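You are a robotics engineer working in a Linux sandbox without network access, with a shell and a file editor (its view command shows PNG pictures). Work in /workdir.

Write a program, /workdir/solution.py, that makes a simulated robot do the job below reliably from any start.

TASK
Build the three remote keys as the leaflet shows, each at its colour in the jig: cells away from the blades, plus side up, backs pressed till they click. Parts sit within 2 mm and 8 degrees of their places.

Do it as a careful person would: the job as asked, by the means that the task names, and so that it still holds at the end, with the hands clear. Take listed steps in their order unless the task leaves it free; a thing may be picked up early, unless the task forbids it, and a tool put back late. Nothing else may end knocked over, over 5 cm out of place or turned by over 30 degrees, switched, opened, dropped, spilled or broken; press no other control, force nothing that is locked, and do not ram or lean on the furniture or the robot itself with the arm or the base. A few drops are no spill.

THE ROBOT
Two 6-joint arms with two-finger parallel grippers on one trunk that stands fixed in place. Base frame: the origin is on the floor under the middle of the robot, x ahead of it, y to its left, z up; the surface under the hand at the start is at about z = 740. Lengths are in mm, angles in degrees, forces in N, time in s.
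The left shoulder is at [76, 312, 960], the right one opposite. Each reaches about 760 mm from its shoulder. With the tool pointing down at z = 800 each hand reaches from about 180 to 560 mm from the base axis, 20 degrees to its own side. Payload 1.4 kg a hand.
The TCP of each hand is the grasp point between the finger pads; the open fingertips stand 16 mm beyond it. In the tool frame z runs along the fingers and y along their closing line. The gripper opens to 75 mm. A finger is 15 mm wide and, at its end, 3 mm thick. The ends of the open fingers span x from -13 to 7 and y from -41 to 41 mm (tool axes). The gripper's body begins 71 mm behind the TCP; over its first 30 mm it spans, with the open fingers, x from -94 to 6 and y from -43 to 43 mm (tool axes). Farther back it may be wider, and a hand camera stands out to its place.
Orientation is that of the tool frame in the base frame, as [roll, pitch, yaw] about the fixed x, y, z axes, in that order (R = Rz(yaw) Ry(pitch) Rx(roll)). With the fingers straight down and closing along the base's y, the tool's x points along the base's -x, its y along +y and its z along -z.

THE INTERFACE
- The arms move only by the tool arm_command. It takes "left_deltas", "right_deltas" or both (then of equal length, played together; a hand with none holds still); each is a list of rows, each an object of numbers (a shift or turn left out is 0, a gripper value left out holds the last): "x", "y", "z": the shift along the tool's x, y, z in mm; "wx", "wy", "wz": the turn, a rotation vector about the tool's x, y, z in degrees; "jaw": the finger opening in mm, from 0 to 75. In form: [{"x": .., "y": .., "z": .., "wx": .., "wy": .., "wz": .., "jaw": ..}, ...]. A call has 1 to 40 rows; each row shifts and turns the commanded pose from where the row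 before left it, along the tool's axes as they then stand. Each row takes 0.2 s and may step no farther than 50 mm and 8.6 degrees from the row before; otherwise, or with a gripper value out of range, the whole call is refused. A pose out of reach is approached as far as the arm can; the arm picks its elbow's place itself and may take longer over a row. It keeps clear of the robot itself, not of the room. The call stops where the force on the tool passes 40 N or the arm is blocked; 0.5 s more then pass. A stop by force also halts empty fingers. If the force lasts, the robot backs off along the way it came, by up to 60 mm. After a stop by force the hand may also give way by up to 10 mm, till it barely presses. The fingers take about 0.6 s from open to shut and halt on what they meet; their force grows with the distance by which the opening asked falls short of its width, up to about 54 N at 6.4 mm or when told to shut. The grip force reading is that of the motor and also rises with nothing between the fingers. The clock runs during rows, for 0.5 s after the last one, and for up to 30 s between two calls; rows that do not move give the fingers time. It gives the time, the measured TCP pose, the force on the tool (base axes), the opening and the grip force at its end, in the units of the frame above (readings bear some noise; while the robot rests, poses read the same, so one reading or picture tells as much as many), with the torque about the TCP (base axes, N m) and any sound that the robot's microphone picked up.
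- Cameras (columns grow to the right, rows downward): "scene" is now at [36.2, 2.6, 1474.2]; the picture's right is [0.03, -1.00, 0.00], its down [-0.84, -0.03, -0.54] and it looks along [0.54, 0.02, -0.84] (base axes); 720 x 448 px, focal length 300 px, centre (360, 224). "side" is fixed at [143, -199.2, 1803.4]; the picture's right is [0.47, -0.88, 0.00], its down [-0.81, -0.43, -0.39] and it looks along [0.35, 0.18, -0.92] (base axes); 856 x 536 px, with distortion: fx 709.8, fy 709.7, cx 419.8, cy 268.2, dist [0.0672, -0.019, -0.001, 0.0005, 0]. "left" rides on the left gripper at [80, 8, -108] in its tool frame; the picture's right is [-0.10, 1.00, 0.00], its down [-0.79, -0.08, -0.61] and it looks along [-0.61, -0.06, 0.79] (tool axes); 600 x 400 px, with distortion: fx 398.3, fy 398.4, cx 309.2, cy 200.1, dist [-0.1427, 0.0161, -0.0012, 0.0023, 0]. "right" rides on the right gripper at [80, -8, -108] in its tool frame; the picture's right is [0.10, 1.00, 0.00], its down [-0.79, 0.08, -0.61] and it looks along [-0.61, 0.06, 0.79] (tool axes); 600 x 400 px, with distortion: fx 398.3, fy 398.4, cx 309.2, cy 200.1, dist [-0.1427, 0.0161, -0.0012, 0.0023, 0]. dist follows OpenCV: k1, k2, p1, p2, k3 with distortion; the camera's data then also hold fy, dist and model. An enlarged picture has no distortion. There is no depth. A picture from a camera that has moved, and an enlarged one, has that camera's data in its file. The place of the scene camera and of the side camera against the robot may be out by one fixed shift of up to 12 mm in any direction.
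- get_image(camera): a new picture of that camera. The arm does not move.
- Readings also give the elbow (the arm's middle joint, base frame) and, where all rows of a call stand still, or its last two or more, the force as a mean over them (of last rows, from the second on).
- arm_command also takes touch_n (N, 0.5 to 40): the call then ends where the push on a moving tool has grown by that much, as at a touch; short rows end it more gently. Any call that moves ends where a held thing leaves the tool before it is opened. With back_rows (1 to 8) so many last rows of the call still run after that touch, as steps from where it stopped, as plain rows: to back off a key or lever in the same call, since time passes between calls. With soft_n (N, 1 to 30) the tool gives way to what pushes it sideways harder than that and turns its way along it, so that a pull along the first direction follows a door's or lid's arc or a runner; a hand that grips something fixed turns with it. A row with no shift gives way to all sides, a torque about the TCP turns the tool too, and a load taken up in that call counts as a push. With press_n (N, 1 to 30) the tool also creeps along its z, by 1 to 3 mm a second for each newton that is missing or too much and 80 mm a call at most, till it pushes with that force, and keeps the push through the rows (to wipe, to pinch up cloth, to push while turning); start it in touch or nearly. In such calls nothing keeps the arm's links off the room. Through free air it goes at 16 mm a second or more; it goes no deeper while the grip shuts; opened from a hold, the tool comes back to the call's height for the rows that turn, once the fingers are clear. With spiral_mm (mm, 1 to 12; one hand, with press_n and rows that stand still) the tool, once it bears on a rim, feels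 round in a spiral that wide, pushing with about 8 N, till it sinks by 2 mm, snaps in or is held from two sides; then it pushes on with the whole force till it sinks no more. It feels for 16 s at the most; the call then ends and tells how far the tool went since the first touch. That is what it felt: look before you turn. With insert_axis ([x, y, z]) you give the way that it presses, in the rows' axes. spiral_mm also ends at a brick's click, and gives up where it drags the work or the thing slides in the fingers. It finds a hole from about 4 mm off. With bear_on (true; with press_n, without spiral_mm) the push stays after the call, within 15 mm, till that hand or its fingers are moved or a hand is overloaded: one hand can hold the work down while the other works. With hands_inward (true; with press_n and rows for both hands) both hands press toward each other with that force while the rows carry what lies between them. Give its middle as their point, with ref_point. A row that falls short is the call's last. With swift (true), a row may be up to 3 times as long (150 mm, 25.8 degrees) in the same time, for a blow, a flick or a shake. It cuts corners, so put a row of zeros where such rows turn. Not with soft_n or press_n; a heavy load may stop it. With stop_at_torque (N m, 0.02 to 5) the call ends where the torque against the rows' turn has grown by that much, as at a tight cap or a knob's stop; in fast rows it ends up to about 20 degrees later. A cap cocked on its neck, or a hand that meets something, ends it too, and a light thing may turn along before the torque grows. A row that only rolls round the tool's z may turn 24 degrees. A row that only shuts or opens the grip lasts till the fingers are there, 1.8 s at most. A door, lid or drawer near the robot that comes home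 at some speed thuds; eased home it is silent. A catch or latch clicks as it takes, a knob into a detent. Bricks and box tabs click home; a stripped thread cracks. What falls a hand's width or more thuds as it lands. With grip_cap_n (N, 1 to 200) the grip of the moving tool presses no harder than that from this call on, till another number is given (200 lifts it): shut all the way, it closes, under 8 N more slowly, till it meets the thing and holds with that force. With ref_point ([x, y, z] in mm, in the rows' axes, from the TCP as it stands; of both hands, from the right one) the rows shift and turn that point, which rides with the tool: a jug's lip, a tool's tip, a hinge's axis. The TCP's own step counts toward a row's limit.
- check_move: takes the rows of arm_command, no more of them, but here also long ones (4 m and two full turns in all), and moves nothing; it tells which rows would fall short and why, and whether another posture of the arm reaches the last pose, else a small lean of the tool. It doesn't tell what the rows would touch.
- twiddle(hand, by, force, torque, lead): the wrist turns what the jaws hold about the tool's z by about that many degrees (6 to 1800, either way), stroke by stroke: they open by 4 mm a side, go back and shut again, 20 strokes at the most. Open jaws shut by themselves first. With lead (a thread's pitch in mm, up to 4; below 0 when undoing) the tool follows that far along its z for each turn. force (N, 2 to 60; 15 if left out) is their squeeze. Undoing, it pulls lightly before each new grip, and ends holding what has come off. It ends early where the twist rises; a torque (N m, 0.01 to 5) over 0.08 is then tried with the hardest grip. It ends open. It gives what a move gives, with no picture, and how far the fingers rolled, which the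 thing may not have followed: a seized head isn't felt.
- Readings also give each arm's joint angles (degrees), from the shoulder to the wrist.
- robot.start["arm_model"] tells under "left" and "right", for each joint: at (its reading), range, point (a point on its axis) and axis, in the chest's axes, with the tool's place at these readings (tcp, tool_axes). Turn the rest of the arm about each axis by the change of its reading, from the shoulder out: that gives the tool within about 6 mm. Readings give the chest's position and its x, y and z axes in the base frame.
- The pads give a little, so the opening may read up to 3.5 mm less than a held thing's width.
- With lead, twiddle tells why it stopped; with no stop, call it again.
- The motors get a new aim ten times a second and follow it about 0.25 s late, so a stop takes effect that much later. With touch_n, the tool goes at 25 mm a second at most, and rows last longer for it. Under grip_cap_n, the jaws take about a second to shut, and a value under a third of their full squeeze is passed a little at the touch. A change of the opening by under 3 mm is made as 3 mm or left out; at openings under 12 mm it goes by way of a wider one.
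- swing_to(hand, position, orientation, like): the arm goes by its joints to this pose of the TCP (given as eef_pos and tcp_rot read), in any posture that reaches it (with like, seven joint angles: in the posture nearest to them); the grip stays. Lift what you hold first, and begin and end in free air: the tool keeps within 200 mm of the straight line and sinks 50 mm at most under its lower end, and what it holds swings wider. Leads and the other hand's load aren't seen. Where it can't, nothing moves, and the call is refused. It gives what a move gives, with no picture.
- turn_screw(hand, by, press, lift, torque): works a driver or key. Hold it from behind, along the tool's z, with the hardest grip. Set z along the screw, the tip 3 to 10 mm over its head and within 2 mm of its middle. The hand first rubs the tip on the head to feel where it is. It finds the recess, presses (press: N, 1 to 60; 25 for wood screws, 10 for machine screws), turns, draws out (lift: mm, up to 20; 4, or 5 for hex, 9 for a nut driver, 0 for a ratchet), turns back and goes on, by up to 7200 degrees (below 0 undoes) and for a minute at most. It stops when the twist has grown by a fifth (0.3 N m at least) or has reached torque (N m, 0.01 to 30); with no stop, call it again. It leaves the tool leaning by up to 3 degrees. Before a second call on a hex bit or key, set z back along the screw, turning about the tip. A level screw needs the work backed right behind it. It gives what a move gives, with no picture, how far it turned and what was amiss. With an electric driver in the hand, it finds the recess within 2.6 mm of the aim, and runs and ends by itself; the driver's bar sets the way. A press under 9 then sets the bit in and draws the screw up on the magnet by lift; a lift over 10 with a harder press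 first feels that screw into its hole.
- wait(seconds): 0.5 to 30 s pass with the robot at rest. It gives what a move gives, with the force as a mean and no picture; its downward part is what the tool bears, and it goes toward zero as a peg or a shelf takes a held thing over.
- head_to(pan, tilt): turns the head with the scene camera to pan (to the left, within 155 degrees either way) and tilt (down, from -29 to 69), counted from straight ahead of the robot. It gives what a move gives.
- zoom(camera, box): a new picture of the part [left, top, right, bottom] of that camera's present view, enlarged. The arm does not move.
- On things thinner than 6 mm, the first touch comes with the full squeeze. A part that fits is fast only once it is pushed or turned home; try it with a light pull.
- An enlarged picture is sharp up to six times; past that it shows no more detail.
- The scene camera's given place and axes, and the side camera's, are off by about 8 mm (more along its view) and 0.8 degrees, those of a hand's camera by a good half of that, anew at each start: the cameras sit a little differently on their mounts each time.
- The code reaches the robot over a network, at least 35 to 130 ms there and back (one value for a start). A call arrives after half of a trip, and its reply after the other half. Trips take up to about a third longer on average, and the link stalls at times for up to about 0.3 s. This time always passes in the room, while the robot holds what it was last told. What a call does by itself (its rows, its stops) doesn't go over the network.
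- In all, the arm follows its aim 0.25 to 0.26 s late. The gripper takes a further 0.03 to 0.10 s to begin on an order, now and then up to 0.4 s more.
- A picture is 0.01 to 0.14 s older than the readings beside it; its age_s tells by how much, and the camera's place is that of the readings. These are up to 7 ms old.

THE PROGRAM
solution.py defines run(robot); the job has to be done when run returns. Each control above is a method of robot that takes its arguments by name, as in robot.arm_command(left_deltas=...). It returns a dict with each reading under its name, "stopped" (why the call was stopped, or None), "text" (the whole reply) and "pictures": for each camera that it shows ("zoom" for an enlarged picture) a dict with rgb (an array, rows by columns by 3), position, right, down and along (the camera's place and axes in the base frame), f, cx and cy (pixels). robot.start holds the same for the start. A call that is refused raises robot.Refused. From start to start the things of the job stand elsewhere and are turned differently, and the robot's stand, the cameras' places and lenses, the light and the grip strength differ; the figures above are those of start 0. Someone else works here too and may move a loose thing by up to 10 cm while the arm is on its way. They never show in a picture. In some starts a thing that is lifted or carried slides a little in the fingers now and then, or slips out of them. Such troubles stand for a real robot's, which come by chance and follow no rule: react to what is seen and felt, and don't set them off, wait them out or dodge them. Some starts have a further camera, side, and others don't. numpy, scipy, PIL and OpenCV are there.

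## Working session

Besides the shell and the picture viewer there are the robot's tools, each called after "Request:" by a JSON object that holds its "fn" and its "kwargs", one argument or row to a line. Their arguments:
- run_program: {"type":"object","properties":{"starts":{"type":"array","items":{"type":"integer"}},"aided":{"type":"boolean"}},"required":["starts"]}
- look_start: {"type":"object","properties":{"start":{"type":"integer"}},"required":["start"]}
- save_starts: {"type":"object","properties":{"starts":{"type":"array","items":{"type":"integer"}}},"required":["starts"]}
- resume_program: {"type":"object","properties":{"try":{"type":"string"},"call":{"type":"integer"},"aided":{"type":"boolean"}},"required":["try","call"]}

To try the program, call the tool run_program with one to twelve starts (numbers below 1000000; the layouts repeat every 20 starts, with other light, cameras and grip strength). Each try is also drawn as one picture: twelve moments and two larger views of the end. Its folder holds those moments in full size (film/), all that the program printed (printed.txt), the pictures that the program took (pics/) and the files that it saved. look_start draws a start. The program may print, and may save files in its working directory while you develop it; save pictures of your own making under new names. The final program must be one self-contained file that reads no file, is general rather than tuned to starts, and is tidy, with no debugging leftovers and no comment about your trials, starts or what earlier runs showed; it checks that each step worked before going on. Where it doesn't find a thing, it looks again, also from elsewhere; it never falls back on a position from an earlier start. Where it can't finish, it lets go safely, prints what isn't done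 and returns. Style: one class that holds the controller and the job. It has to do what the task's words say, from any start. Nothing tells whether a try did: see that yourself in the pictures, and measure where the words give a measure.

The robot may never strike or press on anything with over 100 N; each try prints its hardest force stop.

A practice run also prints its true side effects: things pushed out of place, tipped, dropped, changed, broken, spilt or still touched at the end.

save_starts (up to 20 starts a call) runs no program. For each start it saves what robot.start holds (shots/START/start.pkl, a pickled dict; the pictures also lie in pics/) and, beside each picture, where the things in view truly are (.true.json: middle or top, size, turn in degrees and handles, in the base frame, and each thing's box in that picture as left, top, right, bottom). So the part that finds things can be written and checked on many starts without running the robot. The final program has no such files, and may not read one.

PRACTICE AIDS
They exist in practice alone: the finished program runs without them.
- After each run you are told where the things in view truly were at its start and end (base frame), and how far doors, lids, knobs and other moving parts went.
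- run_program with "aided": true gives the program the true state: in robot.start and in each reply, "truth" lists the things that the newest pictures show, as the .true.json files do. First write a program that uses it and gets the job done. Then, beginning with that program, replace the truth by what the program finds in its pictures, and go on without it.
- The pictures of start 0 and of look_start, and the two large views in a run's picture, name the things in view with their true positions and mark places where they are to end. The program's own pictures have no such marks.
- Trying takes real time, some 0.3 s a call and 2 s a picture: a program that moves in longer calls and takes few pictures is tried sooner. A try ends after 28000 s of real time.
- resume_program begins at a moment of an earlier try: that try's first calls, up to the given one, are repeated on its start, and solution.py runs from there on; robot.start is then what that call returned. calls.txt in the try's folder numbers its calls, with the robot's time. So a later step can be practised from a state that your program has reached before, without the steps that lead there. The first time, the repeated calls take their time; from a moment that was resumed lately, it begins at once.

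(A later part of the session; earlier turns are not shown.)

```bash
cd /workdir && sed -n 960,1400p solution.py
```

```text
        for key in self.built.values():
            if key.get(part.kind) is part:
                for kind in ORDER[ORDER.index(part.kind):]:
                    key.pop(kind, None)

    def follow(self, view, key):
        """Keeps up with the parts of a key, which shift within their play."""
        shift = np.eye(4)
        for part in key.values():
            others = [other for other in view.others if other is not part]
            old, part.pose = part.pose, shift @ part.pose
            best = max(agreement(view, part, others)[0], 0.55)
            for start in (part.pose, old):
                trial = SimpleNamespace(shape=part.shape, pose=start)
                refine(view, [trial], [SEATED], others)
                share, count = agreement(view, trial, others)
                if count > 30 and share > best:
                    best, part.pose = share, trial.pose
            shift = part.pose @ inv(old)

    def covered(self, view, part):
        """Whether a loose part lies over this one."""
        higher = [other for other in self.loose_parts()
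                  if other.pose is not None and top_of(other)[2] > top_of(part)[2] + 1]
        return overlaps(view, top_of(part), higher)

    def survey(self):
        """Checks on all parts with the head camera."""
        view = self.head_view()
        if self.jig is None and not self.find_fixtures(view):
            raise RuntimeError("the jig and the trays are not in sight")
        for parts in (self.loose_parts(), [part for key in self.built.values() for part in key.values()]):
            for part in sorted(parts, key=lambda part: -ORDER.index(part.kind)):
                if part.pose is not None and not self.covered(view, part) and is_gone(view, part, self.things()):
                    self.lose(part)
            for part in parts:
                if part.pose is None:
                    self.find(view, part, self.things())

    # ------------------------------------------------------------ where a hand truly is

    def new_arm(self, hand):
        """An arm's state. Its bias tells how the true pose differs from the one that is read."""
        motors = self.motors(hand)
        return SimpleNamespace(hand=hand, aim=motors, motors=motors, slack=np.zeros(6), lag=JOINT_LAG.copy(),
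                               jaw=self.reading[hand + "_opening"], mount=None, part=None, hold=None, width=0,
                               bias=np.zeros(len(BIAS_SIZES)), doubt=np.diag(BIAS_SIZES ** 2), looked_at=None)

    def motors(self, hand):
        """The angles that the motors read, made finer by the reading of the TCP."""
        q = np.delete(self.reading[hand + "_joint angles"], 2).astype(float)
        pose = forward(hand, q)
        rates = pose[:3, :3] @ jacobian(hand, q)[:3]
        miss = self.reading[hand + "_eef_pos"] - pose[:3, 3]
        return q + rates.T @ np.linalg.solve(rates @ rates.T + 4 * np.eye(3), miss)

    def listen(self, reply):
        """Keeps track of whether a back has last snapped on or popped off."""
        heard = str(reply.get("heard"))
        if "snap" in heard or "pop" in heard:
            self.clicked = heard.rfind("snap") > heard.rfind("pop")

    def note(self, reply):
        """Takes in the readings of a move."""
        self.reading = reply
        self.listen(reply)
        for arm in self.arms.values():
            motors = self.motors(arm.hand)
            arm.slack, arm.motors = np.clip(arm.slack + motors - arm.motors, -JOINT_PLAY, JOINT_PLAY), motors

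    def joints(self, arm):
        """The angles of the links, which trail their motors."""
        return arm.motors - arm.slack - JOINT_FLEX * (arm.aim - arm.motors)

    def tool(self, arm, q=None, bias=None):
        """The true pose of the fingers at joint angles q (by default those of now)."""
        q = self.joints(arm) if q is None else q
        zero, stand, wrist, play, sag = np.split(arm.bias if bias is None else bias, [6, 12, 18, 24])
        droop = np.r_[0, sag * np.sin(np.radians(np.cumsum(q[1:4]))), 0, 0]
        return (frame(500, 0, TABLE) @ twist(stand) @ frame(-500, 0, -TABLE)
                @ forward(arm.hand, q + zero + droop) @ twist(wrist + play))

    def gripper(self, arm, pose):
        return SimpleNamespace(shape=gripper_shape(max(self.reading[arm.hand + "_opening"], 0)), pose=pose)

    def find_fingers(self, arm, picture):
        """Measures where the hand's camera sits against the fingers."""
        read = frame(*self.reading[arm.hand + "_eef_pos"], *self.reading[arm.hand + "_tcp_rot"])
        view = make_view(picture, inv(read) @ camera_pose(picture), self.gains[arm.hand])
        fingers = self.gripper(arm, None)
        draws = twist(self.rng.normal(size=(12000, 6)) * [8, 7, 8, 0, 0, 0])
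        if match(view, fingers, [], draws, np.array([8, 8, 8, 0.2, 0.2, 0.2]), 2) > 0.7:
            arm.mount = inv(fingers.pose) @ view.camera

    def locate_hand(self, arm, picture):
        """Fits the hand's camera to the things that it shows, and learns the arm's bias from that."""
        q = self.joints(arm)
        if arm.looked_at is not None:
            keep = np.ones(len(BIAS_SIZES))
            keep[18:24] = 0.9 * np.exp(-norm(q - arm.looked_at) / 40)
            arm.bias = arm.bias * keep
            arm.doubt = arm.doubt * np.outer(keep, keep) + np.diag(BIAS_SIZES ** 2 * (1 - keep ** 2))
        arm.looked_at = q
        tool = self.tool(arm, q)
        rates = np.array([offset(tool, self.tool(arm, q, arm.bias + 0.01 * e)) / 0.01
                          for e in np.eye(len(BIAS_SIZES))]).T
        doubt = rates @ arm.doubt @ rates.T
        spread = np.linalg.cholesky(doubt)
        view = make_view(picture, tool @ arm.mount, self.gains[arm.hand])
        around = [thing for thing in self.things() if thing is not arm.part]

        def blockers():
            now = view.camera @ inv(arm.mount)
            held = [SimpleNamespace(shape=arm.part.shape, pose=now @ arm.hold)] if arm.part else []
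            return [self.gripper(arm, now)] + held

        def attempt(start):
            view.camera = start @ arm.mount
            copies = [SimpleNamespace(**vars(thing)) for thing in around]
            marks = [copy for copy, edges in zip(copies, seen) if len(edges) > 8]
            others = copies + blockers()
            information = refine(view, marks, [mark.spread / 4 for mark in marks], others, start, spread,
                                 (8, 5, 3, 2, 2))
            shares, counts = np.array([agreement(view, mark, others) for mark in marks]).T
            return shares @ counts, counts.sum(), information, view.camera

        seen = [seen_edges(view, thing, around + blockers()) if thing.spread is not FREE else [] for thing in around]
        view.located = False
        if max(map(len, seen)) < 20:
            return view
        tries = [attempt(tool)]
        if tries[0][0] < 0.7 * tries[0][1]:
            edges = np.vstack([np.c_[apply(thing.pose, e[:, :3]), e[:, 3:6] @ thing.pose[:3, :3].T, e[:, 6:9],
                                     0 * e[:, 9], e[:, 10]] for thing, e in zip(around, seen) if len(e)])
            draws = np.zeros((1, 6))
            for scale, level in ((1.3, 8), (0.3, 4)):
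                draws = np.resize(draws, (6000, 6)) + scale * self.rng.normal(size=(6000, 6)) @ spread.T
                draws = draws[best_guesses(view, edges, inv(tool @ twist(draws) @ arm.mount), level, 4, 150)]
            tries += [attempt(tool @ twist(draw)) for draw in draws]
        hits, count, information, camera = max(tries, key=lambda result: result[0])
        view.located = hits > max(0.4 * count, 20)
        if view.located:
            gain = arm.doubt @ rates.T
            for _ in range(3):
                arm.bias = arm.bias + gain @ np.linalg.solve(doubt, offset(self.tool(arm, q), camera @ inv(arm.mount)))
            arm.doubt = arm.doubt - gain @ information @ inv(np.eye(6) + doubt @ information) @ gain.T
        view.camera = self.tool(arm, q) @ arm.mount
        return view

    def look(self, arm, part=None, colour=None):
        """Takes a picture with the hand's camera: finds the hand, its hold, a loose part and a key in it."""
        reply = self.robot.get_image(camera=arm.hand)
        self.listen(reply)
        picture = reply["pictures"][arm.hand]
        if arm.part:
            self.check_hold(arm, picture)
        view = self.locate_hand(arm, picture)
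        tool = self.tool(arm)
        if arm.part:
            arm.part.pose = tool @ arm.hold
        view.others = self.things() + [self.gripper(arm, tool)]
        if colour and view.located:
            self.follow(view, self.built[colour])
        if part and not self.track(view, part, (tool @ TIP)[2] < top_of(part)[2] + 8):
            self.phantoms.append((part.kind, part.last))
            raise RuntimeError(f"a {part.kind} is not where it was")
        return view

    def upper_side(self, arm, view, cell):
        """Tells the cell's plus side from its blank minus side by the print, in an enlarged picture."""
        middle, half = project(view, apply(inv(view.camera), top_of(cell)))[0], view.size / 9
        middle = np.clip(middle, half, view.size - half)
        picture = self.robot.zoom(camera=arm.hand, box=np.r_[middle - half, middle + half].tolist())["pictures"]["zoom"]
        close = make_view(picture, view.camera, self.gains[arm.hand])
        return PLUS_UP if ink(close, cell) > 0.05 else MINUS_UP

    def holds(self, arm):
        """Whether something keeps the fingers from shutting as far as they were told."""
        return self.reading[arm.hand + "_opening"] > arm.jaw + 1

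    def check_hold(self, arm, picture):
        """Measures how the part sits in the fingers, unless it is seen edge-on."""
        if not self.holds(arm):
            raise RuntimeError(f"a {arm.part.kind} has left the fingers")
        view, fingers = make_view(picture, arm.mount, self.gains[arm.hand]), [self.gripper(arm, np.eye(4))]
        small = arm.part.kind == "cell"
        if openness(view, arm.hold) < (0.3 if small else 0.1):
            return
        held = SimpleNamespace(shape=dim_shape(arm.part), pose=arm.hold)
        refine(view, [held], [HELD / 6], fingers, reaches=(3, 2, 2))
        share, arm.hold = agreement(view, held, fingers)[0], held.pose
        if share < 0.85:
            poses = arm.hold @ twist(self.rng.normal(size=(3000, 6)) * HELD * (2 if share < 0.5 else 0.7))
            spread, margin = (HELD / 2, 0.2) if small else (HELD, 0.06)
            if match(view, held, fingers, poses, spread, 2, 3) > max(share + margin, 0.45):
                arm.hold = held.pose

    def calibrate(self, arm):
        """Shows the fingers to the hand's camera against the jig, and finds the hand for the first time."""
        for x in (25, 5, 45, -15):
            spot = (self.jig.pose @ [x, -40 * MIRROR[arm.hand], 0, 1])[:3]
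            poses = [pointing_down(*spot, bearing(arm.hand, spot), tilt) @ frame(95, 0, -135)
                     for tilt in (8, 15, 22, 28)]
            self.travel(arm, min(poses, key=lambda pose: self.strain(arm, pose)), 70)
            picture = self.robot.get_image(camera=arm.hand)["pictures"][arm.hand]
            self.find_fingers(arm, picture)
            view = None if arm.mount is None else self.locate_hand(arm, picture)
            if view and view.located:
                self.balance(arm.hand, view, [self.gripper(arm, self.tool(arm))])
                return
        raise RuntimeError(f"the {arm.hand} hand's camera can't be placed")

    # ------------------------------------------------------------ moving

    def solve(self, arm, goal):
        """Joint angles that put the fingers truly at the goal, or None."""
        q = inverse(arm.hand, goal @ frame(z=-25))
        q = inverse(arm.hand, goal) if q is None else q
        for _ in range(3):
            if q is not None:
                q = inverse(arm.hand, goal @ inv(self.tool(arm, q)) @ forward(arm.hand, q))
        return q

    def reach(self, arm, goal):
        q = self.solve(arm, goal)
        if q is None or q[2] < 22:
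            raise RuntimeError("a pose is out of reach")
        return q

    def send(self, arm, path, jaw=None, jaw_row=0):
        """Leads the arm's aim through the given joint angles, a row for each."""
        rows = []
        for q in path:
            q = arm.aim if q is None else np.clip(q, JOINT_RANGE[:, 0] + [1, 1, 17, 1, 1, 1], JOINT_RANGE[:, 1] - 1)
            step = offset(forward(arm.hand, arm.aim), forward(arm.hand, q))
            count = int(max(norm(step[:3]) / 45, norm(step[3:]) / 8)) + 1
            stages = [twist(step * i / count) for i in range(count + 1)]
            rows += [dict(zip(("x", "y", "z", "wx", "wy", "wz"), offset(a, b).round(6).tolist()))
                     for a, b in zip(stages, stages[1:])]
            arm.aim = q
        if jaw is not None:
            rows[jaw_row]["jaw"] = arm.jaw = float(np.clip(jaw, 0, 75))
        for first in range(0, len(rows), 40):
            self.note(self.robot.arm_command(**{arm.hand + "_deltas": rows[first:first + 40]}))
            if arm.part:
                arm.part.pose = self.tool(arm, arm.motors - arm.slack) @ arm.hold
            reason = self.reading["stopped"]
            if reason or "out of reach" in self.reading["text"]:
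                self.back_off(arm)
                raise RuntimeError(reason or "the arm has fallen short")

    def back_off(self, arm):
        """After a stop the arms' aims are unknown: lifts the hand into free air and sets them anew."""
        for outward in (0, 45, 45):
            pose = forward(arm.hand, arm.motors)
            step = offset(pose, frame(outward) @ above(pose, (pose @ TIP)[2] + 40))[:3] / 5
            self.note(self.robot.arm_command(**{arm.hand + "_deltas": [dict(zip("xyz", step.tolist()))] * 5}))
            if all([self.reset_aim(each) for each in self.arms.values()]):
                return

    def reset_aim(self, arm):
        arm.aim = arm.motors
        pose = forward(arm.hand, arm.aim)
        angles = Rotation.from_matrix(pose[:3, :3]).as_euler("xyz", degrees=True)
        try:
            self.note(self.robot.swing_to(hand=arm.hand, position=pose[:3, 3].tolist(), orientation=angles.tolist()))
        except self.robot.Refused:
            return False
        return not self.reading["stopped"]

    def lead(self, arm, way):
        """How far beyond its goal each joint is aimed, to get there against its friction."""
        return arm.lag.mean(0) + np.clip(way / JOINT_STEP, -1, 1) * (arm.lag[1] - arm.lag[0]) / 2

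    def glide(self, arm, goals, pace=20, jaw=None, jaw_row=0):
        """Moves through the poses, at so many mm a row, without dipping or swinging the camera at the trunk."""
        path, start = [], self.joints(arm)
        for goal in goals:
            end = self.reach(arm, goal)
            first, last = forward(arm.hand, start), forward(arm.hand, end)
            count = int(max(norm((last - first)[:3, 3]) / pace, abs(end - start).max() / 5)) + 1
            lead = self.lead(arm, end - start)
            for share in np.arange(1, count + 1) / count:
                q = start + share * (end - start)
                pose = forward(arm.hand, q)
                outward = max(TRUNK_ROOM - 5 - norm((pose @ CAMERA)[:2]), 0)
                upward = first[2, 3] + share * (last - first)[2, 3] - pose[2, 3]
                clear = inverse(arm.hand, frame(outward, 0, upward) @ pose)
                path.append((q if clear is None else clear) + lead)
            start = end
        self.send(arm, path, jaw, jaw_row)

    def rise(self, arm):
        """Lifts the hand to the height at which it clears everything on the table."""
        tool = self.tool(arm)
        if (tool @ TIP)[2] < CARRY_HEIGHT - 8:
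            stages = [frame(z=9) @ tool, above(frame(z=9) @ tool)]
            self.glide(arm, [stage for stage in stages if self.solve(arm, stage) is not None]
                       or [above(tool @ frame(z=-30))], 6)

    def travel(self, arm, goal, jaw=None):
        for other in self.arms.values():
            if other is not arm:
                self.park(other)
        self.rise(arm)
        self.glide(arm, [goal], 20 if arm.part else 35, jaw)

    def park(self, arm):
        m = MIRROR[arm.hand]
        goal = pointing_down(250, -420 * m, 960, -30 * m)
        if norm(offset(self.tool(arm), goal)) > 40:
            self.rise(arm)
            self.glide(arm, [goal], 40)

    def set_jaw(self, arm, opening):
        self.send(arm, [None] * 3, opening)

    def servo(self, arm, goal, tolerance, point=TIP, calls=20):
        """Works the joints against their friction till a point of the tool is as it would be at the goal.

        The tolerance is given along and about the room's axes. A hand that comes down on something eases off and
        stays there. Returns the number of moves made.
        """
        def error(pose):
            turn = Rotation.from_matrix(goal[:3, :3] @ pose[:3, :3].T).as_rotvec(degrees=True)
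            return np.r_[((goal - pose) @ point)[:3], turn] / tolerance

        moved = np.ones(6, bool)
        for call in range(calls):
            q, aim = self.joints(arm), arm.aim
            miss = error(self.tool(arm, q))
            if abs(miss).max() < 1:
                return call
            descent = max(-miss[2] * tolerance[2], 0)
            if call > 1 and descent > HELD_UP and self.reading[arm.hand + "_ft_force"][2] > 4.5:
                self.push(arm, [0, 0, 0])
                return call
            if abs(self.reach(arm, goal) - q).max() > 3 or norm(miss[:3] * tolerance[:3]) > 12:
                self.glide(arm, [goal], 6)
                continue
            rates = np.array([(miss - error(self.tool(arm, q + 0.01 * e))) / 0.01 for e in np.eye(6)]).T
            free = np.ones(6)
            for j in (1, 2, 4, 5, 3, 0):
                used = rates * free
                way = np.linalg.solve(used.T @ used + 0.01 * np.eye(6), used.T @ miss)
                free[j] = abs(way[j]) > JOINT_STEP[j] * self.rng.uniform(0.3, 0.7)
            sign, way = np.sign(way) * free, np.clip(way, -3, 3) * free
            lead = np.where(sign > 0, arm.lag[1], arm.lag[0]) + way
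            lead = np.where(~moved & (sign * (aim - q - lead) > -0.1), aim - q + sign * 0.15, lead)
            middle, half = arm.lag.mean(0), np.maximum(arm.lag[1] - arm.lag[0], 0) / 2
            lead = np.where(free, lead, np.clip(aim - q, middle - 0.7 * half, middle + 0.7 * half))
            self.send(arm, np.linspace(q + lead - way, q + lead, 2 + int(descent / 4))[1:])
            now = self.joints(arm)
            moved = sign * (now - q) > 0.4 * JOINT_STEP
            for j in np.flatnonzero(moved):
                side = int(sign[j] > 0)
                arm.lag[side, j] += 0.3 * np.clip(q[j] + lead[j] - now[j] - arm.lag[side, j], -0.5, 0.5)
            arm.lag = np.clip(arm.lag, JOINT_LAG - 0.6, JOINT_LAG + 0.6)
        return calls

    def push(self, arm, force, point=TIP, goal=None):
        """Leads the aim so far beyond a pose (by default that of now) that a point of the tool exerts this force."""
        q = self.joints(arm)
        tool = self.tool(arm, q)
        way = np.zeros(6) if goal is None else self.reach(arm, goal) - q
        levers = np.array([((self.tool(arm, q + 0.01 * e) - tool) @ point)[:3] for e in np.eye(6)]) / np.radians(10)
        aim = q + way + self.lead(arm, way) + np.degrees(levers @ force / JOINT_STIFFNESS)
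        self.send(arm, np.linspace(arm.aim, aim, 4 + int(abs(aim - arm.aim).max() / 4))[1:])

    # ------------------------------------------------------------ choosing a grasp

    def strain(self, arm, tool):
        """How awkward a pose and the way down to it are for the arm; infinite if out of reach."""
        joints = [self.solve(arm, tool)]
        joints.append(None if joints[0] is None else self.solve(arm, above(frame(z=10) @ tool)))
        if joints[1] is None:
            return np.inf
        elbow, folded = sorted(q[2] for q in joints)
        room = min(np.minimum(q - JOINT_RANGE[:, 0], JOINT_RANGE[:, 1] - q).min() for q in joints)
        at_trunk = any(q[0] > 71.5 or norm((forward(arm.hand, q) @ CAMERA)[:2]) < TRUNK_ROOM for q in joints)
        if elbow < 30 or room < 8 or at_trunk:
            return np.inf
        return (180 - slope(tool) + 0.1 * abs(joints[0][5]) + max(65 - elbow, 0) ** 2 / 30 + max(20 - room, 0)
                + 10 * max(folded - 140, 0))

    def crowding(self, tool, opening, skip=None):
        """How near the hand comes to anything but what is right under it; infinite if it would run into it."""
        points = [(x, sign * (opening / 2 + y), z) for z, rear, thickness in FINGER_ROOM
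                  for x in np.linspace(rear, 5.8, 4) for y in (0, thickness) for sign in (1, -1)]
        points += [(x, y, z) for x, z, side in HAND_ROOM for y in range(-side, side + 1, 4)]
        points = apply(tool, np.array(points))
        gap = min([points[:, 2].min() + 2.5 - TABLE]
                  + [-depth_inside(thing, points + [0, 0, 2.5 * (thing.shape.size != PLUS_UP.size)]).max()
                     for thing in self.things() if thing is not skip])
        return np.inf if gap < 0.3 else 15 * max(2.3 - gap, 0)

    def grasps(self, part, cramped):
        """Ways to grip the part, and whether it can then go on to its seat (if upside down: be turned over)."""
        lean, small = slope(part.pose), part.kind == "cell"
        room = 4 if cramped else 5 if part.kind == "board" else 9
        tilts = [*np.arange(-5 * round(lean / 5) - 5, 48 + lean, 5)]
        if overturned(part) and (inv(self.jig.pose) @ part.pose)[0, 3] < -95:
            tilts.append(TURNING_TILT)
        grips = GRIPS["overturned board" if part.kind == "board" and overturned(part) else part.kind]
        for x, top, depth, width, turns, direct in grips:
            depth = (depth + 2 * (small and lean > 15)) * (0.6 if cramped > 1 else 1)
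            direct = direct and (part.spread is FLAT or not small)
            for turn, tilt in product(turns, tilts):
                if lean < 72 and abs((part.pose @ frame(yaw=turn))[2, 1]) < (0.2 if small else 0.45):
                    along, angle = np.clip(tilt / 10, -2.5, 2.5), np.radians(abs(tilt))
                    bite = max((depth - (5.2 - abs(along)) * np.sin(angle)) / max(np.cos(angle), 0.7), 1.5)
                    pose = pointing_down(x, 0, top, turn, tilt) @ frame(-along, 0, bite - TIP[2])
                    turning = tilt == TURNING_TILT and (part.kind != "shell" or turn == 0)
                    yield SimpleNamespace(pose=pose, x=x, width=width, opening=min(max(width + room, 13), 75),
                                          direct=direct and (turning or not overturned(part)))

    def plan(self, part, seat, cramped=0):
        """The best arm and grasp for the part, and by what turn it goes on to its seat, if it can."""
        turns = {"cell": range(0, 360, 15), "back": (0, 180)}.get(part.kind, (0,))
        options = []
        for grasp in self.grasps(part, cramped):
            tool = part.pose @ grasp.pose
            for arm in self.arms.values():
                if inverse(arm.hand, tool @ frame(z=-25)) is not None or inverse(arm.hand, tool) is not None:
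                    cost = (self.strain(arm, tool) + 15 * (grasp.width > 60) + 40 * (grasp.width < 10)
                            + 20 * abs(tool[2, 1]) + 20 * sum(norm(offset(tool, miss)) < 25 for miss in self.misses))
                    options.append((cost, arm, grasp))
        best = np.inf, None, None, None
        for cost, arm, grasp in sorted(options, key=lambda option: option[0]):
            if cost < best[0]:
                cost += self.crowding(part.pose @ grasp.pose, grasp.opening, part)
            if cost < best[0]:
                ways = [(90, None)]
                if seat is not None and grasp.direct and overturned(part):
                    ways = [(0, 0)]
                elif seat is not None and grasp.direct and 180 - slope(grasp.pose) < FITTING_TILTS[part.kind]:
                    ways += [(1.5 * self.strain(arm, seat @ frame(yaw=turn) @ grasp.pose), turn) for turn in turns]
                extra, turn = min(ways, key=lambda way: way[0])
                if cost + extra < best[0]:
                    best = cost + extra, arm, grasp, turn
        return self.plan(part, seat, cramped + 1) if best[1] is None and cramped < 2 else best
```

```bash
cd /workdir && sed -n 1400,1700p solution.py
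```

```text
        return self.plan(part, seat, cramped + 1) if best[1] is None and cramped < 2 else best

    # ------------------------------------------------------------ handling the parts

    def pick(self, part, seat):
        """Picks the part up. Returns the arm, and the turn by which it can go straight to its seat."""
        if slope(part.pose) > 25:
            self.inspect(part)
        for _ in range(4):
            _, arm, grasp, turn = self.plan(part, seat)
            if arm is None or sum(norm(miss[:3, 3] - top_of(part)) < 35 for miss in self.misses) > 2:
                self.misses = []
                self.inspect(part)
                self.drag(part)
                continue
            self.travel(arm, above(frame(z=5) @ part.pose @ grasp.pose), max(grasp.opening, 45))
            before, form = part.pose, part.shape
            view = self.look(arm, part)
            if part.kind == "cell" and slope(part.pose) < 25:
                part.shape = self.upper_side(arm, view, part)
            if part.shape is not form:
                form, part.spread = part.shape, FREE
                self.look(arm, part)
                part.shape = form if part.kind == "cell" else part.shape
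            elif norm(offset(before, part.pose)) < 12:
                break
        else:
            raise RuntimeError(f"a {part.kind} can't be gripped where it lies")
        self.misses.append(part.pose @ grasp.pose)  # a grasp counts as a miss till the part is lifted
        self.glide(arm, [frame(z=15) @ part.pose @ grasp.pose], 10, grasp.opening)
        self.look(arm, part)
        side = min((grasp.opening - grasp.width) / 4, 1.2)
        self.servo(arm, frame(z=8) @ part.pose @ grasp.pose, [1.5, 1.5, 2, 2, 2, 2])
        self.look(arm, part)
        if norm(offset(before, part.pose)) > 20:
            raise RuntimeError(f"a {part.kind} has moved")
        for slack in (1, 1.3, 1.6):
            if not self.servo(arm, part.pose @ grasp.pose, slack * np.array([side, side, 0.6, 1.2, 2, 2]), calls=12):
                break
            self.look(arm, part)
        tool, arm.width = self.tool(arm), grasp.width
        if ((tool - part.pose @ grasp.pose) @ TIP)[2] > HELD_UP:
            raise RuntimeError(f"the fingers don't get down to a {part.kind}")
        self.set_jaw(arm, grasp.width - (5.5 if part.kind == "board" else 3.5))
        if not -2.5 < self.reading[arm.hand + "_opening"] - grasp.width < 1.5:
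            part.spread = FREE
            self.set_jaw(arm, grasp.opening + 3)
            raise RuntimeError(f"the fingers have missed a {part.kind}")
        middle = inv(tool) @ part.pose @ [grasp.x, 0, 0, 1]
        arm.part, arm.hold = part, frame(y=-middle[1]) @ inv(tool) @ part.pose
        self.rise(arm)
        self.look(arm)
        self.misses.pop()
        return arm, turn

    def bring(self, arm, colour, place, tolerance, rounds, calls):
        """Moves the held part to that place against its seat, till a new picture finds it there."""
        for i in range(rounds):
            goal = self.seat_of(arm.part.kind, colour) @ place @ inv(arm.hold)
            if not self.servo(arm, goal, (1 + 0.15 * i) * np.array(tolerance), arm.hold[:, 3], calls):
                break
            self.look(arm, colour=colour)

    def tuck_in(self, arm, colour, turn):
        """Dips one corner of the held part into its seat, and draws it against the walls there."""
        m, shallow = MIRROR[arm.hand], arm.part.kind == "back"
        lean, gap = (0.9, 0.3) if shallow else (1.3, 0.9)
        slant = frame(roll=2 * lean * m, pitch=-lean) @ frame(yaw=turn)
        for _ in range(3):
            self.bring(arm, colour, frame(gap, gap * m, MOUTH + 3.5) @ slant, [0.8, 0.8, 1.5, 1, 0.7, 0.6], 4, 12)
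            hold = arm.hold
            self.bring(arm, colour, frame(gap, gap * m, MOUTH) @ slant, [1.5, 1.5, 1.3, 2, 2, 2], 1, 3)
            if norm(offset(hold, arm.hold)) < 4:  # else the rim has turned the part in the fingers
                break
        seat, point = self.seat_of(arm.part.kind, colour), arm.hold[:, 3]
        corner, place = seat @ frame(-1.8, -1.8 * m, 1.2), inv(seat) @ self.tool(arm) @ point
        for pull in np.arange(0.5, 3, 0.4):
            self.push(arm, seat[:3, :3] @ [-pull, -m * pull, -3], point, corner @ slant @ inv(arm.hold))
            before, place = place, inv(seat) @ self.tool(arm) @ point
            short, still = max(place[0], m * place[1]), norm(place - before) < 0.4
            if (still and pull > 1.5 and short < 0) if shallow else place[2] < 2 and (still or short < -0.5):
                break
        if shallow:
            self.push(arm, seat[:3, :3] @ [-1, -m, -5], point, corner @ frame(yaw=turn) @ inv(arm.hold))

    def press(self, arm, point):
        """Presses a back down, harder and harder till it clicks, and then right home."""
        force = 8
        while force <= (22 if self.clicked else self.hardest_push):
            self.push(arm, [0, 0, -force], point)
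            force += 6 if self.clicked else 3

    def snap_on(self, arm, colour, turn):
        """Sets the held back on its shell and presses it home. Without a click, the cell is to be checked anew."""
        self.clicked = False
        self.tuck_in(arm, colour, turn)
        self.set_jaw(arm, arm.width - 8)
        self.press(arm, arm.hold[:, 3])
        self.push(arm, [0, 0, -2], arm.hold[:, 3])
        self.look(arm)
        if not self.clicked:
            self.hardest_push = min(self.hardest_push + 3, 32)
            del self.built[colour]["cell"]
            raise RuntimeError(f"the {colour} back doesn't click")

    def let_go(self, arm, gap):
        part, arm.part = arm.part, None
        part.pose, part.spread = self.tool(arm) @ arm.hold, FREE
        self.set_jaw(arm, arm.width + gap)
        if self.reading[arm.hand + "_opening"] < arm.width + 0.3:
            self.set_jaw(arm, arm.width + gap + 3)
        self.rise(arm)

    def free_places(self, part):
        """Places on the table in front of the jig where no other part lies."""
        taken = [other.last if other.pose is None else top_of(other) for other in self.parts if other is not part]
        places = [(self.jig.pose @ [-160 if part.kind == "shell" else -135, y - self.jig.pose[1, 3], 0, 1])[:2]
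                  for y in range(-150, 151, 50)]
        rooms = [min([95] + [norm(place - spot[:2]) for spot in taken if spot is not None]) for place in places]
        return [place for place, room in zip(places, rooms) if room == max(rooms)]

    def turn_over(self, arm):
        """Stands the held part on edge and lets it go on the move; a second pass tips a cell that still stands."""
        part, best = arm.part, (np.inf, None)
        radius = (sum(part.shape.size[:2]) - arm.width) / 2
        for place in self.free_places(part):
            for yaw in (-90, -60, 60, 90):
                ends = [frame(*place, TABLE + 4 + 1.1 * radius, yaw=yaw) @ pointing_down(way, 0, 0, 0, 42 + radius / 2)
                        @ frame(z=-TIP[2]) for way in (35 + radius, -50)]
                cost = sum(self.strain(arm, end) + self.crowding(frame(z=8) @ end, 30, part) for end in ends)
                best = min(best, (cost + 0.1 * abs(place[1]), place, ends), key=lambda option: option[0])
        if best[1] is None:
            raise RuntimeError(f"there is no place to turn a {part.kind} over")
        _, place, (start, end) = best
        self.travel(arm, above(start, CARRY_HEIGHT + radius - 10))
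        self.look(arm)
        self.servo(arm, start, [6, 6, 2, 3, 3, 5], calls=6)
        arm.part, part.shape, part.pose, part.last = None, part.faces[0], None, np.r_[place, TABLE + part.shape.size[3]]
        if part.kind == "cell":
            self.glide(arm, [end], 25, arm.width + 12, 2)
            self.travel(arm, above(start), 6)
            self.servo(arm, frame(z=-2) @ start, [3, 3, 2, 3, 3, 5], calls=6)
            self.glide(arm, [frame(z=-2) @ end], 12)
        else:
            self.send(arm, [arm.aim + self.reach(arm, end) - self.joints(arm)], arm.width + 12, 2)
        if not self.search(part, False):
            raise RuntimeError(f"a {part.kind} was lost in turning it over")

    def set_down(self, arm, seat):
        """Lays the held part flat on a free place in front of the jig, to be gripped anew."""
        part, options = arm.part, []
        handy = -60 * MIRROR[arm.hand] if overturned(part) else heading(seat)
        for x, y in self.free_places(part):
            for turn in range(-180, 180, 15):
                wrong = {"cell": 0, "back": 90 - abs(abs(turn) - 90)}.get(part.kind, abs(turn))
                flat = frame(x, y, TABLE, yaw=handy + turn) @ inv(arm.hold)
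                for lean in range(-48, 49, 12):
                    tool = flat @ frame(z=16, pitch=lean) @ frame(z=-16)
                    options.append((0.3 * wrong + 2 * abs(lean) + 0.1 * abs(y - 0.5 * seat[1, 3]), tool))
        best = np.inf, None
        for cost, tool in sorted(options, key=lambda option: option[0]):
            cost += 0.5 * self.strain(arm, tool) if cost < best[0] else 0
            cost += self.crowding(frame(z=5) @ tool, arm.width, part) if cost < best[0] else 0
            best = min(best, (cost, tool), key=lambda option: option[0])
        if best[1] is None:
            raise RuntimeError("there is no place to set a part down")
        goal = best[1] @ arm.hold
        self.travel(arm, above(frame(z=10) @ best[1]))
        for height, tolerance in ((12, [4, 4, 3, 3, 3, 4]), (0, [4, 4, 0.8, 1.5, 1.5, 4])):
            self.look(arm)
            tool = goal @ inv(arm.hold)
            self.servo(arm, frame(z=TABLE + height - lowest(arm, tool)) @ tool, tolerance, arm.hold[:, 3], 6)
        self.let_go(arm, 8)
        part.pose = frame(*part.pose[:2, 3], TABLE, yaw=heading(part.pose))
        self.inspect(part)

    def seat_of(self, kind, colour):
        """The pose that a part has in the finished key."""
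        built = self.built[colour]
        if kind == "shell":
            return self.nests[colour]
        if kind == "cell":
            return built["board"].pose @ frame(HOLDER_X, 0, BOARD_TOP)
        return built["shell"].pose @ frame(z=SHELL_FLOOR if kind == "board" else SHELL_RIM - BACK_LIP)

    def fetch(self, part, colour):
        """Gets the part into a hand that can take it to its seat, and takes it above that.

        Fingers that reach below a back's edge would catch the shell, so such a back is gripped anew.
        """
        for tries in range(5):
            seat = self.seat_of(part.kind, colour)
            arm, turn = self.pick(part, seat)
            overhang = BACK_LIP - fingertips(inv(arm.hold), arm.width)[:, 2].min()
            if turn is None or (part.kind == "back" and overhang > 0.4 + 0.4 * tries):
                self.set_down(arm, seat)
            elif overturned(part):
                self.turn_over(arm)
            else:
                self.travel(arm, above(frame(z=10) @ seat @ frame(yaw=turn) @ inv(arm.hold), CARRY_HEIGHT + 5))
                return arm, turn
        raise RuntimeError(f"no grasp takes a {part.kind} to its place")

    def check_seat(self, arm, colour):
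        """Makes sure that what the held part goes into is still there."""
        view = self.look(arm, colour=colour)
        base = self.built[colour].get("board" if arm.part.kind == "cell" else "shell")
        if base and is_gone(view, base, view.others):
            self.lose(base)
            raise RuntimeError(f"the {base.kind} of the {colour} key has left its place")

    def insert(self, arm, colour, turn):
        """Puts the held part into its seat and lets it go."""
        part = arm.part
        self.check_seat(arm, colour)
        self.glide(arm, [self.seat_of(part.kind, colour) @ frame(z=MOUTH + 10, yaw=turn) @ inv(arm.hold)], 10)
        self.look(arm, colour=colour)
        if part.kind == "cell":
            self.bring(arm, colour, frame(z=MOUTH + 2.9, yaw=turn), [0.35, 0.35, 1.3, 4, 4, 10], 5, 10)
        elif part.kind == "back":
            self.snap_on(arm, colour, turn)
        else:
            self.tuck_in(arm, colour, turn)
            self.push(arm, [0, 0, -0.5], arm.hold[:, 3])
        self.let_go(arm, RELEASE_GAPS[part.kind])

    def misfit(self, part, colour):
        """Shift and turn of a part against its seat."""
        step = inv(self.seat_of(part.kind, colour)) @ part.pose
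        period = {"cell": 0.001, "back": 180}.get(part.kind, 360)
        return np.r_[step[:3, 3], (heading(step) + period / 2) % period - period / 2]

    def at_seat(self, part, colour):
        return not overturned(part) and np.all(abs(self.misfit(part, colour)) < 6)

    def view_from(self, arm, place, turn=0.0):
        """Takes the open hand to where its camera looks down on a place, turned aside by that angle."""
        for backs in ((10, 45), (90,)):
            poses = [above(pointing_down(*place[:2], JIG_TOP, bearing(arm.hand, place), tilt) @ frame(yaw=-turn)
                           @ frame(back), CARRY_HEIGHT + 5 + 0.6 * tilt * abs(np.sin(np.radians(turn))))
                     for tilt in range(0, 50, 8) for back in backs]
            pose = min(poses, key=lambda pose: self.strain(arm, pose))
            if self.strain(arm, pose) < np.inf:
                self.travel(arm, pose, 75)
                return

    def inspect(self, part):
        """Looks at a loose part from near by; at a steep one from the side that its face is turned to."""
        arm = self.nearest_arm(top_of(part))
        x, y, _, _ = frame(yaw=-bearing(arm.hand, top_of(part))) @ part.pose[:, 2]
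        self.view_from(arm, top_of(part), np.clip(np.degrees(np.arctan2(-y, 0.3 - x)), -75, 75))
        self.look(arm, part)

    def seated(self, arm, part, colour, lean):
        """Looks for a part at its seat, and tells whether it lies in it, leaning no more than that."""
        self.view_from(arm, self.seat_of(part.kind, colour)[:3, 3])
        part.spread = FREE
        view = self.look(arm, colour=colour)
        seat, others = self.seat_of(part.kind, colour), [other for other in view.others if other is not part]
        flat, free = SimpleNamespace(**vars(part)), SimpleNamespace(**vars(part))
        draws = self.rng.normal(size=(4000, 6))
        share = match(view, flat, others, seat @ twist(draws[:300] * SEATED), SEATED, 2, 2)
        free_share = match(view, free, others, seat @ frame(z=1.5) @ twist(draws * ASKEW), ASKEW, 2, 4)
        margin = 0.1 if part.kind == "board" else 0.35
        level = share > free_share - (margin if slope(free.pose) < lean else 0.02)
        sits = level and share > GOOD_MATCH and np.all(abs(self.misfit(flat, colour)) < [LEEWAY[part.kind]] * 3 + [3])
        if sits or free_share > GOOD_MATCH:
            part.pose, part.spread = (flat.pose, FLAT) if sits else (free.pose, SEEN)
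        else:
            view = self.look(arm, part)
        if part.kind == "cell" and slope(part.pose) < 25:
            part.shape = self.upper_side(arm, view, part)
        if part.kind == "shell" and blade_vote(view, part, others) < -12:
            part.pose = part.pose @ frame(yaw=180)
        return sits and self.at_seat(part, colour)

    def touch_pose(self, arm, spot):
        """The easiest pose in which the shut fingers rest on a spot. Rolled aside, they reach farther."""
        m, way = MIRROR[arm.hand], bearing(arm.hand, spot)
        plain, rolled = frame(-5.2, 0, -TIP[2]), frame(yaw=80 * m) @ frame(-5.2, 2.7 * m, -TIP[2])
        for grip, tilts in ((plain, np.linspace(8, 42, 9)), (rolled, (36, 39, 42)), (rolled, (45, 48))):
            pose = min((pointing_down(*spot[:3], way, tilt) @ grip for tilt in tilts),
                       key=lambda pose: self.strain(arm, pose))
            if self.strain(arm, pose) < np.inf:
                break
        return pose

    def touch(self, arm, spot):
        """Sets the shut fingers lightly on a spot, and returns their point of touch."""
        tool = self.touch_pose(arm, spot)
        point = inv(tool) @ spot
        self.travel(arm, above(frame(z=10) @ tool), 0)
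        self.glide(arm, [frame(z=14) @ tool], 10)
        self.look(arm)
        self.servo(arm, frame(z=3) @ tool, [1.2, 1.2, 1.2, 3, 3, 5], point, 12)
        self.push(arm, [0, 0, -1], point, tool)
        self.push(arm, [0, 0, -4], point)
        return point

    def rub(self, arm, point, way):
        """Draws the touching fingers that way, pulling harder while they stick."""
```

```bash
cd /workdir && sed -n 1700,1915p solution.py
```

```text
        """Draws the touching fingers that way, pulling harder while they stick."""
        along, start, pull = way / norm(way), self.tool(arm), 1.0
        gone = 0
        while gone < norm(way) and pull < 5:
            goal = frame(*along * (gone + np.clip((norm(way) - gone) / 3, 1, 6))) @ start
            self.push(arm, pull * along - [0, 0, 4], point, goal)
            before, gone = gone, ((self.tool(arm) - start) @ point)[:3] @ along
            pull += 0.4 * (gone < before + 1)

    def drag(self, part):
        """Slides a part that can't be gripped where it lies toward a place where it can."""
        pose, rim, options = part.pose, rim_of(part, 2.5), []
        others = [thing for thing in self.things() if thing is not part]
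        overlap = max(max(depth_inside(other, apply(pose, rim)).max() for other in others), 0)
        for angle in range(0, 360, 45):
            for distance in (12, 25, 38, 50):
                way = (frame(yaw=angle) @ frame(distance))[:3, 3]
                part.pose = frame(*way) @ pose
                if any(depth_inside(other, apply(part.pose, rim)).max() > overlap + 0.5 for other in others):
                    break
                options.append((min(self.plan(part, None)[0], 500 + abs(part.pose[0, 3] - 380)) + 0.3 * distance, way))
        part.pose = pose
        way = min(options, key=lambda option: option[0], default=(0, np.array([-10, 0, 0])))[1]
        ahead = np.clip(way @ pose[:3, :2], [-20, -6], [20, 6]) * (part.kind == "back")
        spot = pose @ frame(*ahead) @ [*part.shape.touch, 1]
        arm = self.nearest_arm(spot)
        try:
            point = self.touch(arm, spot)
        finally:
            self.lose(part)
            self.phantoms.append((part.kind, part.last))
        self.rub(arm, point, way)
        self.push(arm, [0, 0, 0])
        part.last = part.last + way
        if not self.search(part, False):
            raise RuntimeError(f"a {part.kind} was lost in dragging")

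    def topple(self, part):
        """Sweeps the shut fingers across what looks most like a lost part that stands on its edge."""
        matches = self.standing_matches(self.head_view(), part)
        share, pose = max(matches, key=lambda found: found[0], default=(0, None))
        if share > 0.7:
            arm, height = self.nearest_arm(pose[:3, 3]), part.shape.size[1] - 4
            self.swept.append(pose[:3, 3])
            sweeps = [[self.touch_pose(arm, pose @ [0, side * y, height, 1]) for y in (-22, -5, 12)]
                      for side in (1, -1)]
            costs = [sum(self.strain(arm, tool) + self.crowding(frame(z=-5) @ tool, 0) for tool in sweep)
                     for sweep in sweeps]
            if min(costs) < np.inf:
                start, _, end = sweeps[np.argmin(costs)]
                self.travel(arm, above(start, CARRY_HEIGHT + 15), 0)
                self.look(arm)
                self.servo(arm, start, [2, 2, 1.5, 3, 3, 5], calls=8)
                self.glide(arm, [end], 6)
                part.last = (pose @ [0, 0, part.shape.size[3], 1])[:3]

    def nudge(self, arm, part, colour, astray, force):
        """Rubs a part that has stuck on the rim of its seat toward that seat, and presses it down."""
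        gap = (self.seat_of(part.kind, colour) - part.pose)[:2, 3]
        way = np.r_[gap + 10 * part.pose[:2, 2], 0] + 1e-6
        point = self.touch(arm, part.pose @ [*part.shape.touch, 1])
        if astray:
            self.rub(arm, point, way / norm(way) * (norm(gap) + (1 if part.kind == "cell" else 4)))
        self.push(arm, [0, 0, -force], point)
        if colour in self.closed and not self.clicked:
            self.press(arm, point)
        self.push(arm, [0, 0, 0])

    def nearest_arm(self, place):
        return self.arms["left" if place[1] > 0 else "right"]

    def prepare(self):
        self.note(self.robot.head_to(pan=0, tilt=57))
        self.survey()
        for arm in self.arms.values():
            self.calibrate(arm)

    def loose_parts(self):
        placed = [id(part) for key in self.built.values() for part in key.values()]
        return [part for part in self.parts if id(part) not in placed]

    def suits(self, part, colour):
        """Shells and backs go by their colour. Any board or cell will do that isn't at another key's open seat."""
        if part.kind in ("shell", "back"):
            return part.tint == colour
        return part.pose is None or not any(self.at_seat(part, other) for other, key in self.built.items()
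                                            if other != colour and len(key) == ORDER.index(part.kind))

    def choose(self, kind, colour):
        """The loose part for this seat that is there already, or easiest to take there."""
        fitting = [part for part in self.loose_parts() if part.kind == kind and self.suits(part, colour)]
        for part in fitting:
            if part.pose is None:
                self.search(part, all(other.pose is None for other in fitting))
        known, seat = [part for part in fitting if part.pose is not None], self.seat_of(kind, colour)
        if not known:
            self.phantoms = []
            if fitting:
                self.topple(fitting[0])
            raise RuntimeError(f"a {kind} is nowhere to be seen")
        return min(known, key=lambda part: 0 if self.at_seat(part, colour) else self.plan(part, seat)[0])

    def search(self, part, everywhere):
        """Looks for a part with the hands' cameras, where it is likely and then all over, till it is seen twice."""
        last, tray = part.last, self.fixtures[1 if part.kind in ("shell", "cell") else 2]
        likely = (tray.pose @ [60, 0, 0, 1] if last is None else last)[:2]
        views = [((fixture.pose @ [x, 0, 0, 1])[:2], 0) for x in (60, -60, 160) for fixture in self.fixtures]
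        views += [((self.jig.pose @ [0, 130 * side, 0, 1])[:2], -60 * side) for side in (1, -1)]
        views.sort(key=lambda view: norm(view[0] - likely))
        for place, turn in [(likely, turn) for turn in (0, 50, -50)] + views * everywhere:
            arm = self.nearest_arm(place)
            self.view_from(arm, place, turn + self.rng.uniform(-15, 15))
            view = self.look(arm)
            if self.find(view, part, view.others) and self.attempt(self.inspect, part):
                return True
            part.pose, part.last = None, last
        return False

    def clear_way(self, part, colour):
        """Moves other loose parts off the part's seat, and from where the fingers go beside it."""
        points = np.vstack([part.shape.edges[:, :3], np.array(outline(50, 56, 0, 3, "white"))[:, :3]])
        points = np.vstack([apply(self.seat_of(part.kind, colour) @ frame(z=z), points) for z in (0, 3, 6)])
        for other in self.loose_parts():
            if other is not part and other.pose is not None and depth_inside(other, points).max() > -2.5:
                arm, _ = self.pick(other, None)
                self.set_down(arm, self.jig.pose @ frame(y=-400 * MIRROR[arm.hand]))

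    def settle(self, arm, part, colour):
        """Works on a part at its seat till it is seen to lie in it. A cell is pressed in any case."""
        small = part.kind == "cell"
        for nudges in range(5):
            lean = 4.5 + 0.7 * nudges if small else 90 if colour in self.closed else 1.5
            sits = self.seated(arm, part, colour, lean)
            if sits and (nudges or not small):
                self.built[colour][part.kind] = part
                return True
            if nudges == 4 or not self.at_seat(part, colour):
                return False
            self.nudge(arm, part, colour, not sits, 11 + 4 * nudges if small else 6)

    def fit_part(self, kind, colour):
        """Puts a part of this kind into the key. Once the back has clicked, the key counts as one shell."""
        part = self.choose(kind, colour)
        if kind != "back" and self.at_seat(part, colour) and self.settle(self.nearest_arm(top_of(part)), part, colour):
            return
        self.clear_way(part, colour)
        arm, turn = self.fetch(part, colour)
        self.insert(arm, colour, turn)
        if kind == "back":
            if not self.clicked:
                raise RuntimeError(f"the {colour} back has come off again")
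            key, self.built[colour] = self.built[colour], {}
            self.parts = [other for other in self.parts if id(other) not in map(id, (key["board"], key["cell"], part))]
            self.closed.add(colour)
            part = key["shell"]
            part.shape = key_shape(colour)
            part.faces = part.shape, part.faces[1]
        if not self.settle(arm, part, colour):
            raise RuntimeError(f"the {part.kind} of the {colour} key doesn't go home")

    def recover(self):
        """Gets the hands empty after a step went wrong, and looks where everything is."""
        for arm in self.arms.values():
            if arm.part and not self.holds(arm):
                self.lose(arm.part)
                arm.part.last[2] = JIG_TOP + SHELL_RIM
                arm.part = None
            if arm.part:
                self.set_down(arm, self.jig.pose)
        self.survey()

    def withdraw(self, arm):
        """Lays down what the hand still holds, right where it is, and takes the hand clear."""
        if arm.part:
            drop = lowest(arm, self.tool(arm)) - self.ground(*arm.part.pose[:2, 3]) - 3
            self.attempt(self.glide, arm, [frame(z=-drop) @ self.tool(arm)], 3)
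            self.let_go(arm, 8)
        self.park(arm)

    def open_steps(self):
        return [(kind, colour) for kind in ORDER for colour in COLOURS
                if kind not in self.built[colour] and (kind == "shell" or colour not in self.closed)]

    def attempt(self, action, *arguments):
        """Runs an action, and tells whether it went through."""
        try:
            action(*arguments)
        except (RuntimeError, ValueError, self.robot.Refused) as trouble:
            print(f"{action.__name__}: {trouble}")
            return False
        return True

    def build(self):
        failures, given_up = dict.fromkeys(self.open_steps(), 0), set()
        ready = any(self.attempt(self.prepare) for _ in range(3))
        while ready and (steps := [step for step in self.open_steps() if step[1] not in given_up]):
            kind, colour = min(steps, key=lambda step: (ORDER.index(step[0]), failures[step] // 2))
            if not self.attempt(self.fit_part, kind, colour):
                failures[kind, colour] += 1
                if failures[kind, colour] == PATIENCE:
                    given_up.add(colour)
                ready = any(self.attempt(self.recover) for _ in range(PATIENCE))
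            elif kind not in dict(self.open_steps()):
                self.attempt(self.survey)
        for arm in self.arms.values():
            self.attempt(self.withdraw, arm)
        for kind, colour in self.open_steps():
            print(f"not done: the {kind} of the {colour} key")


def run(robot):
    KeyBuilder(robot).build()
```

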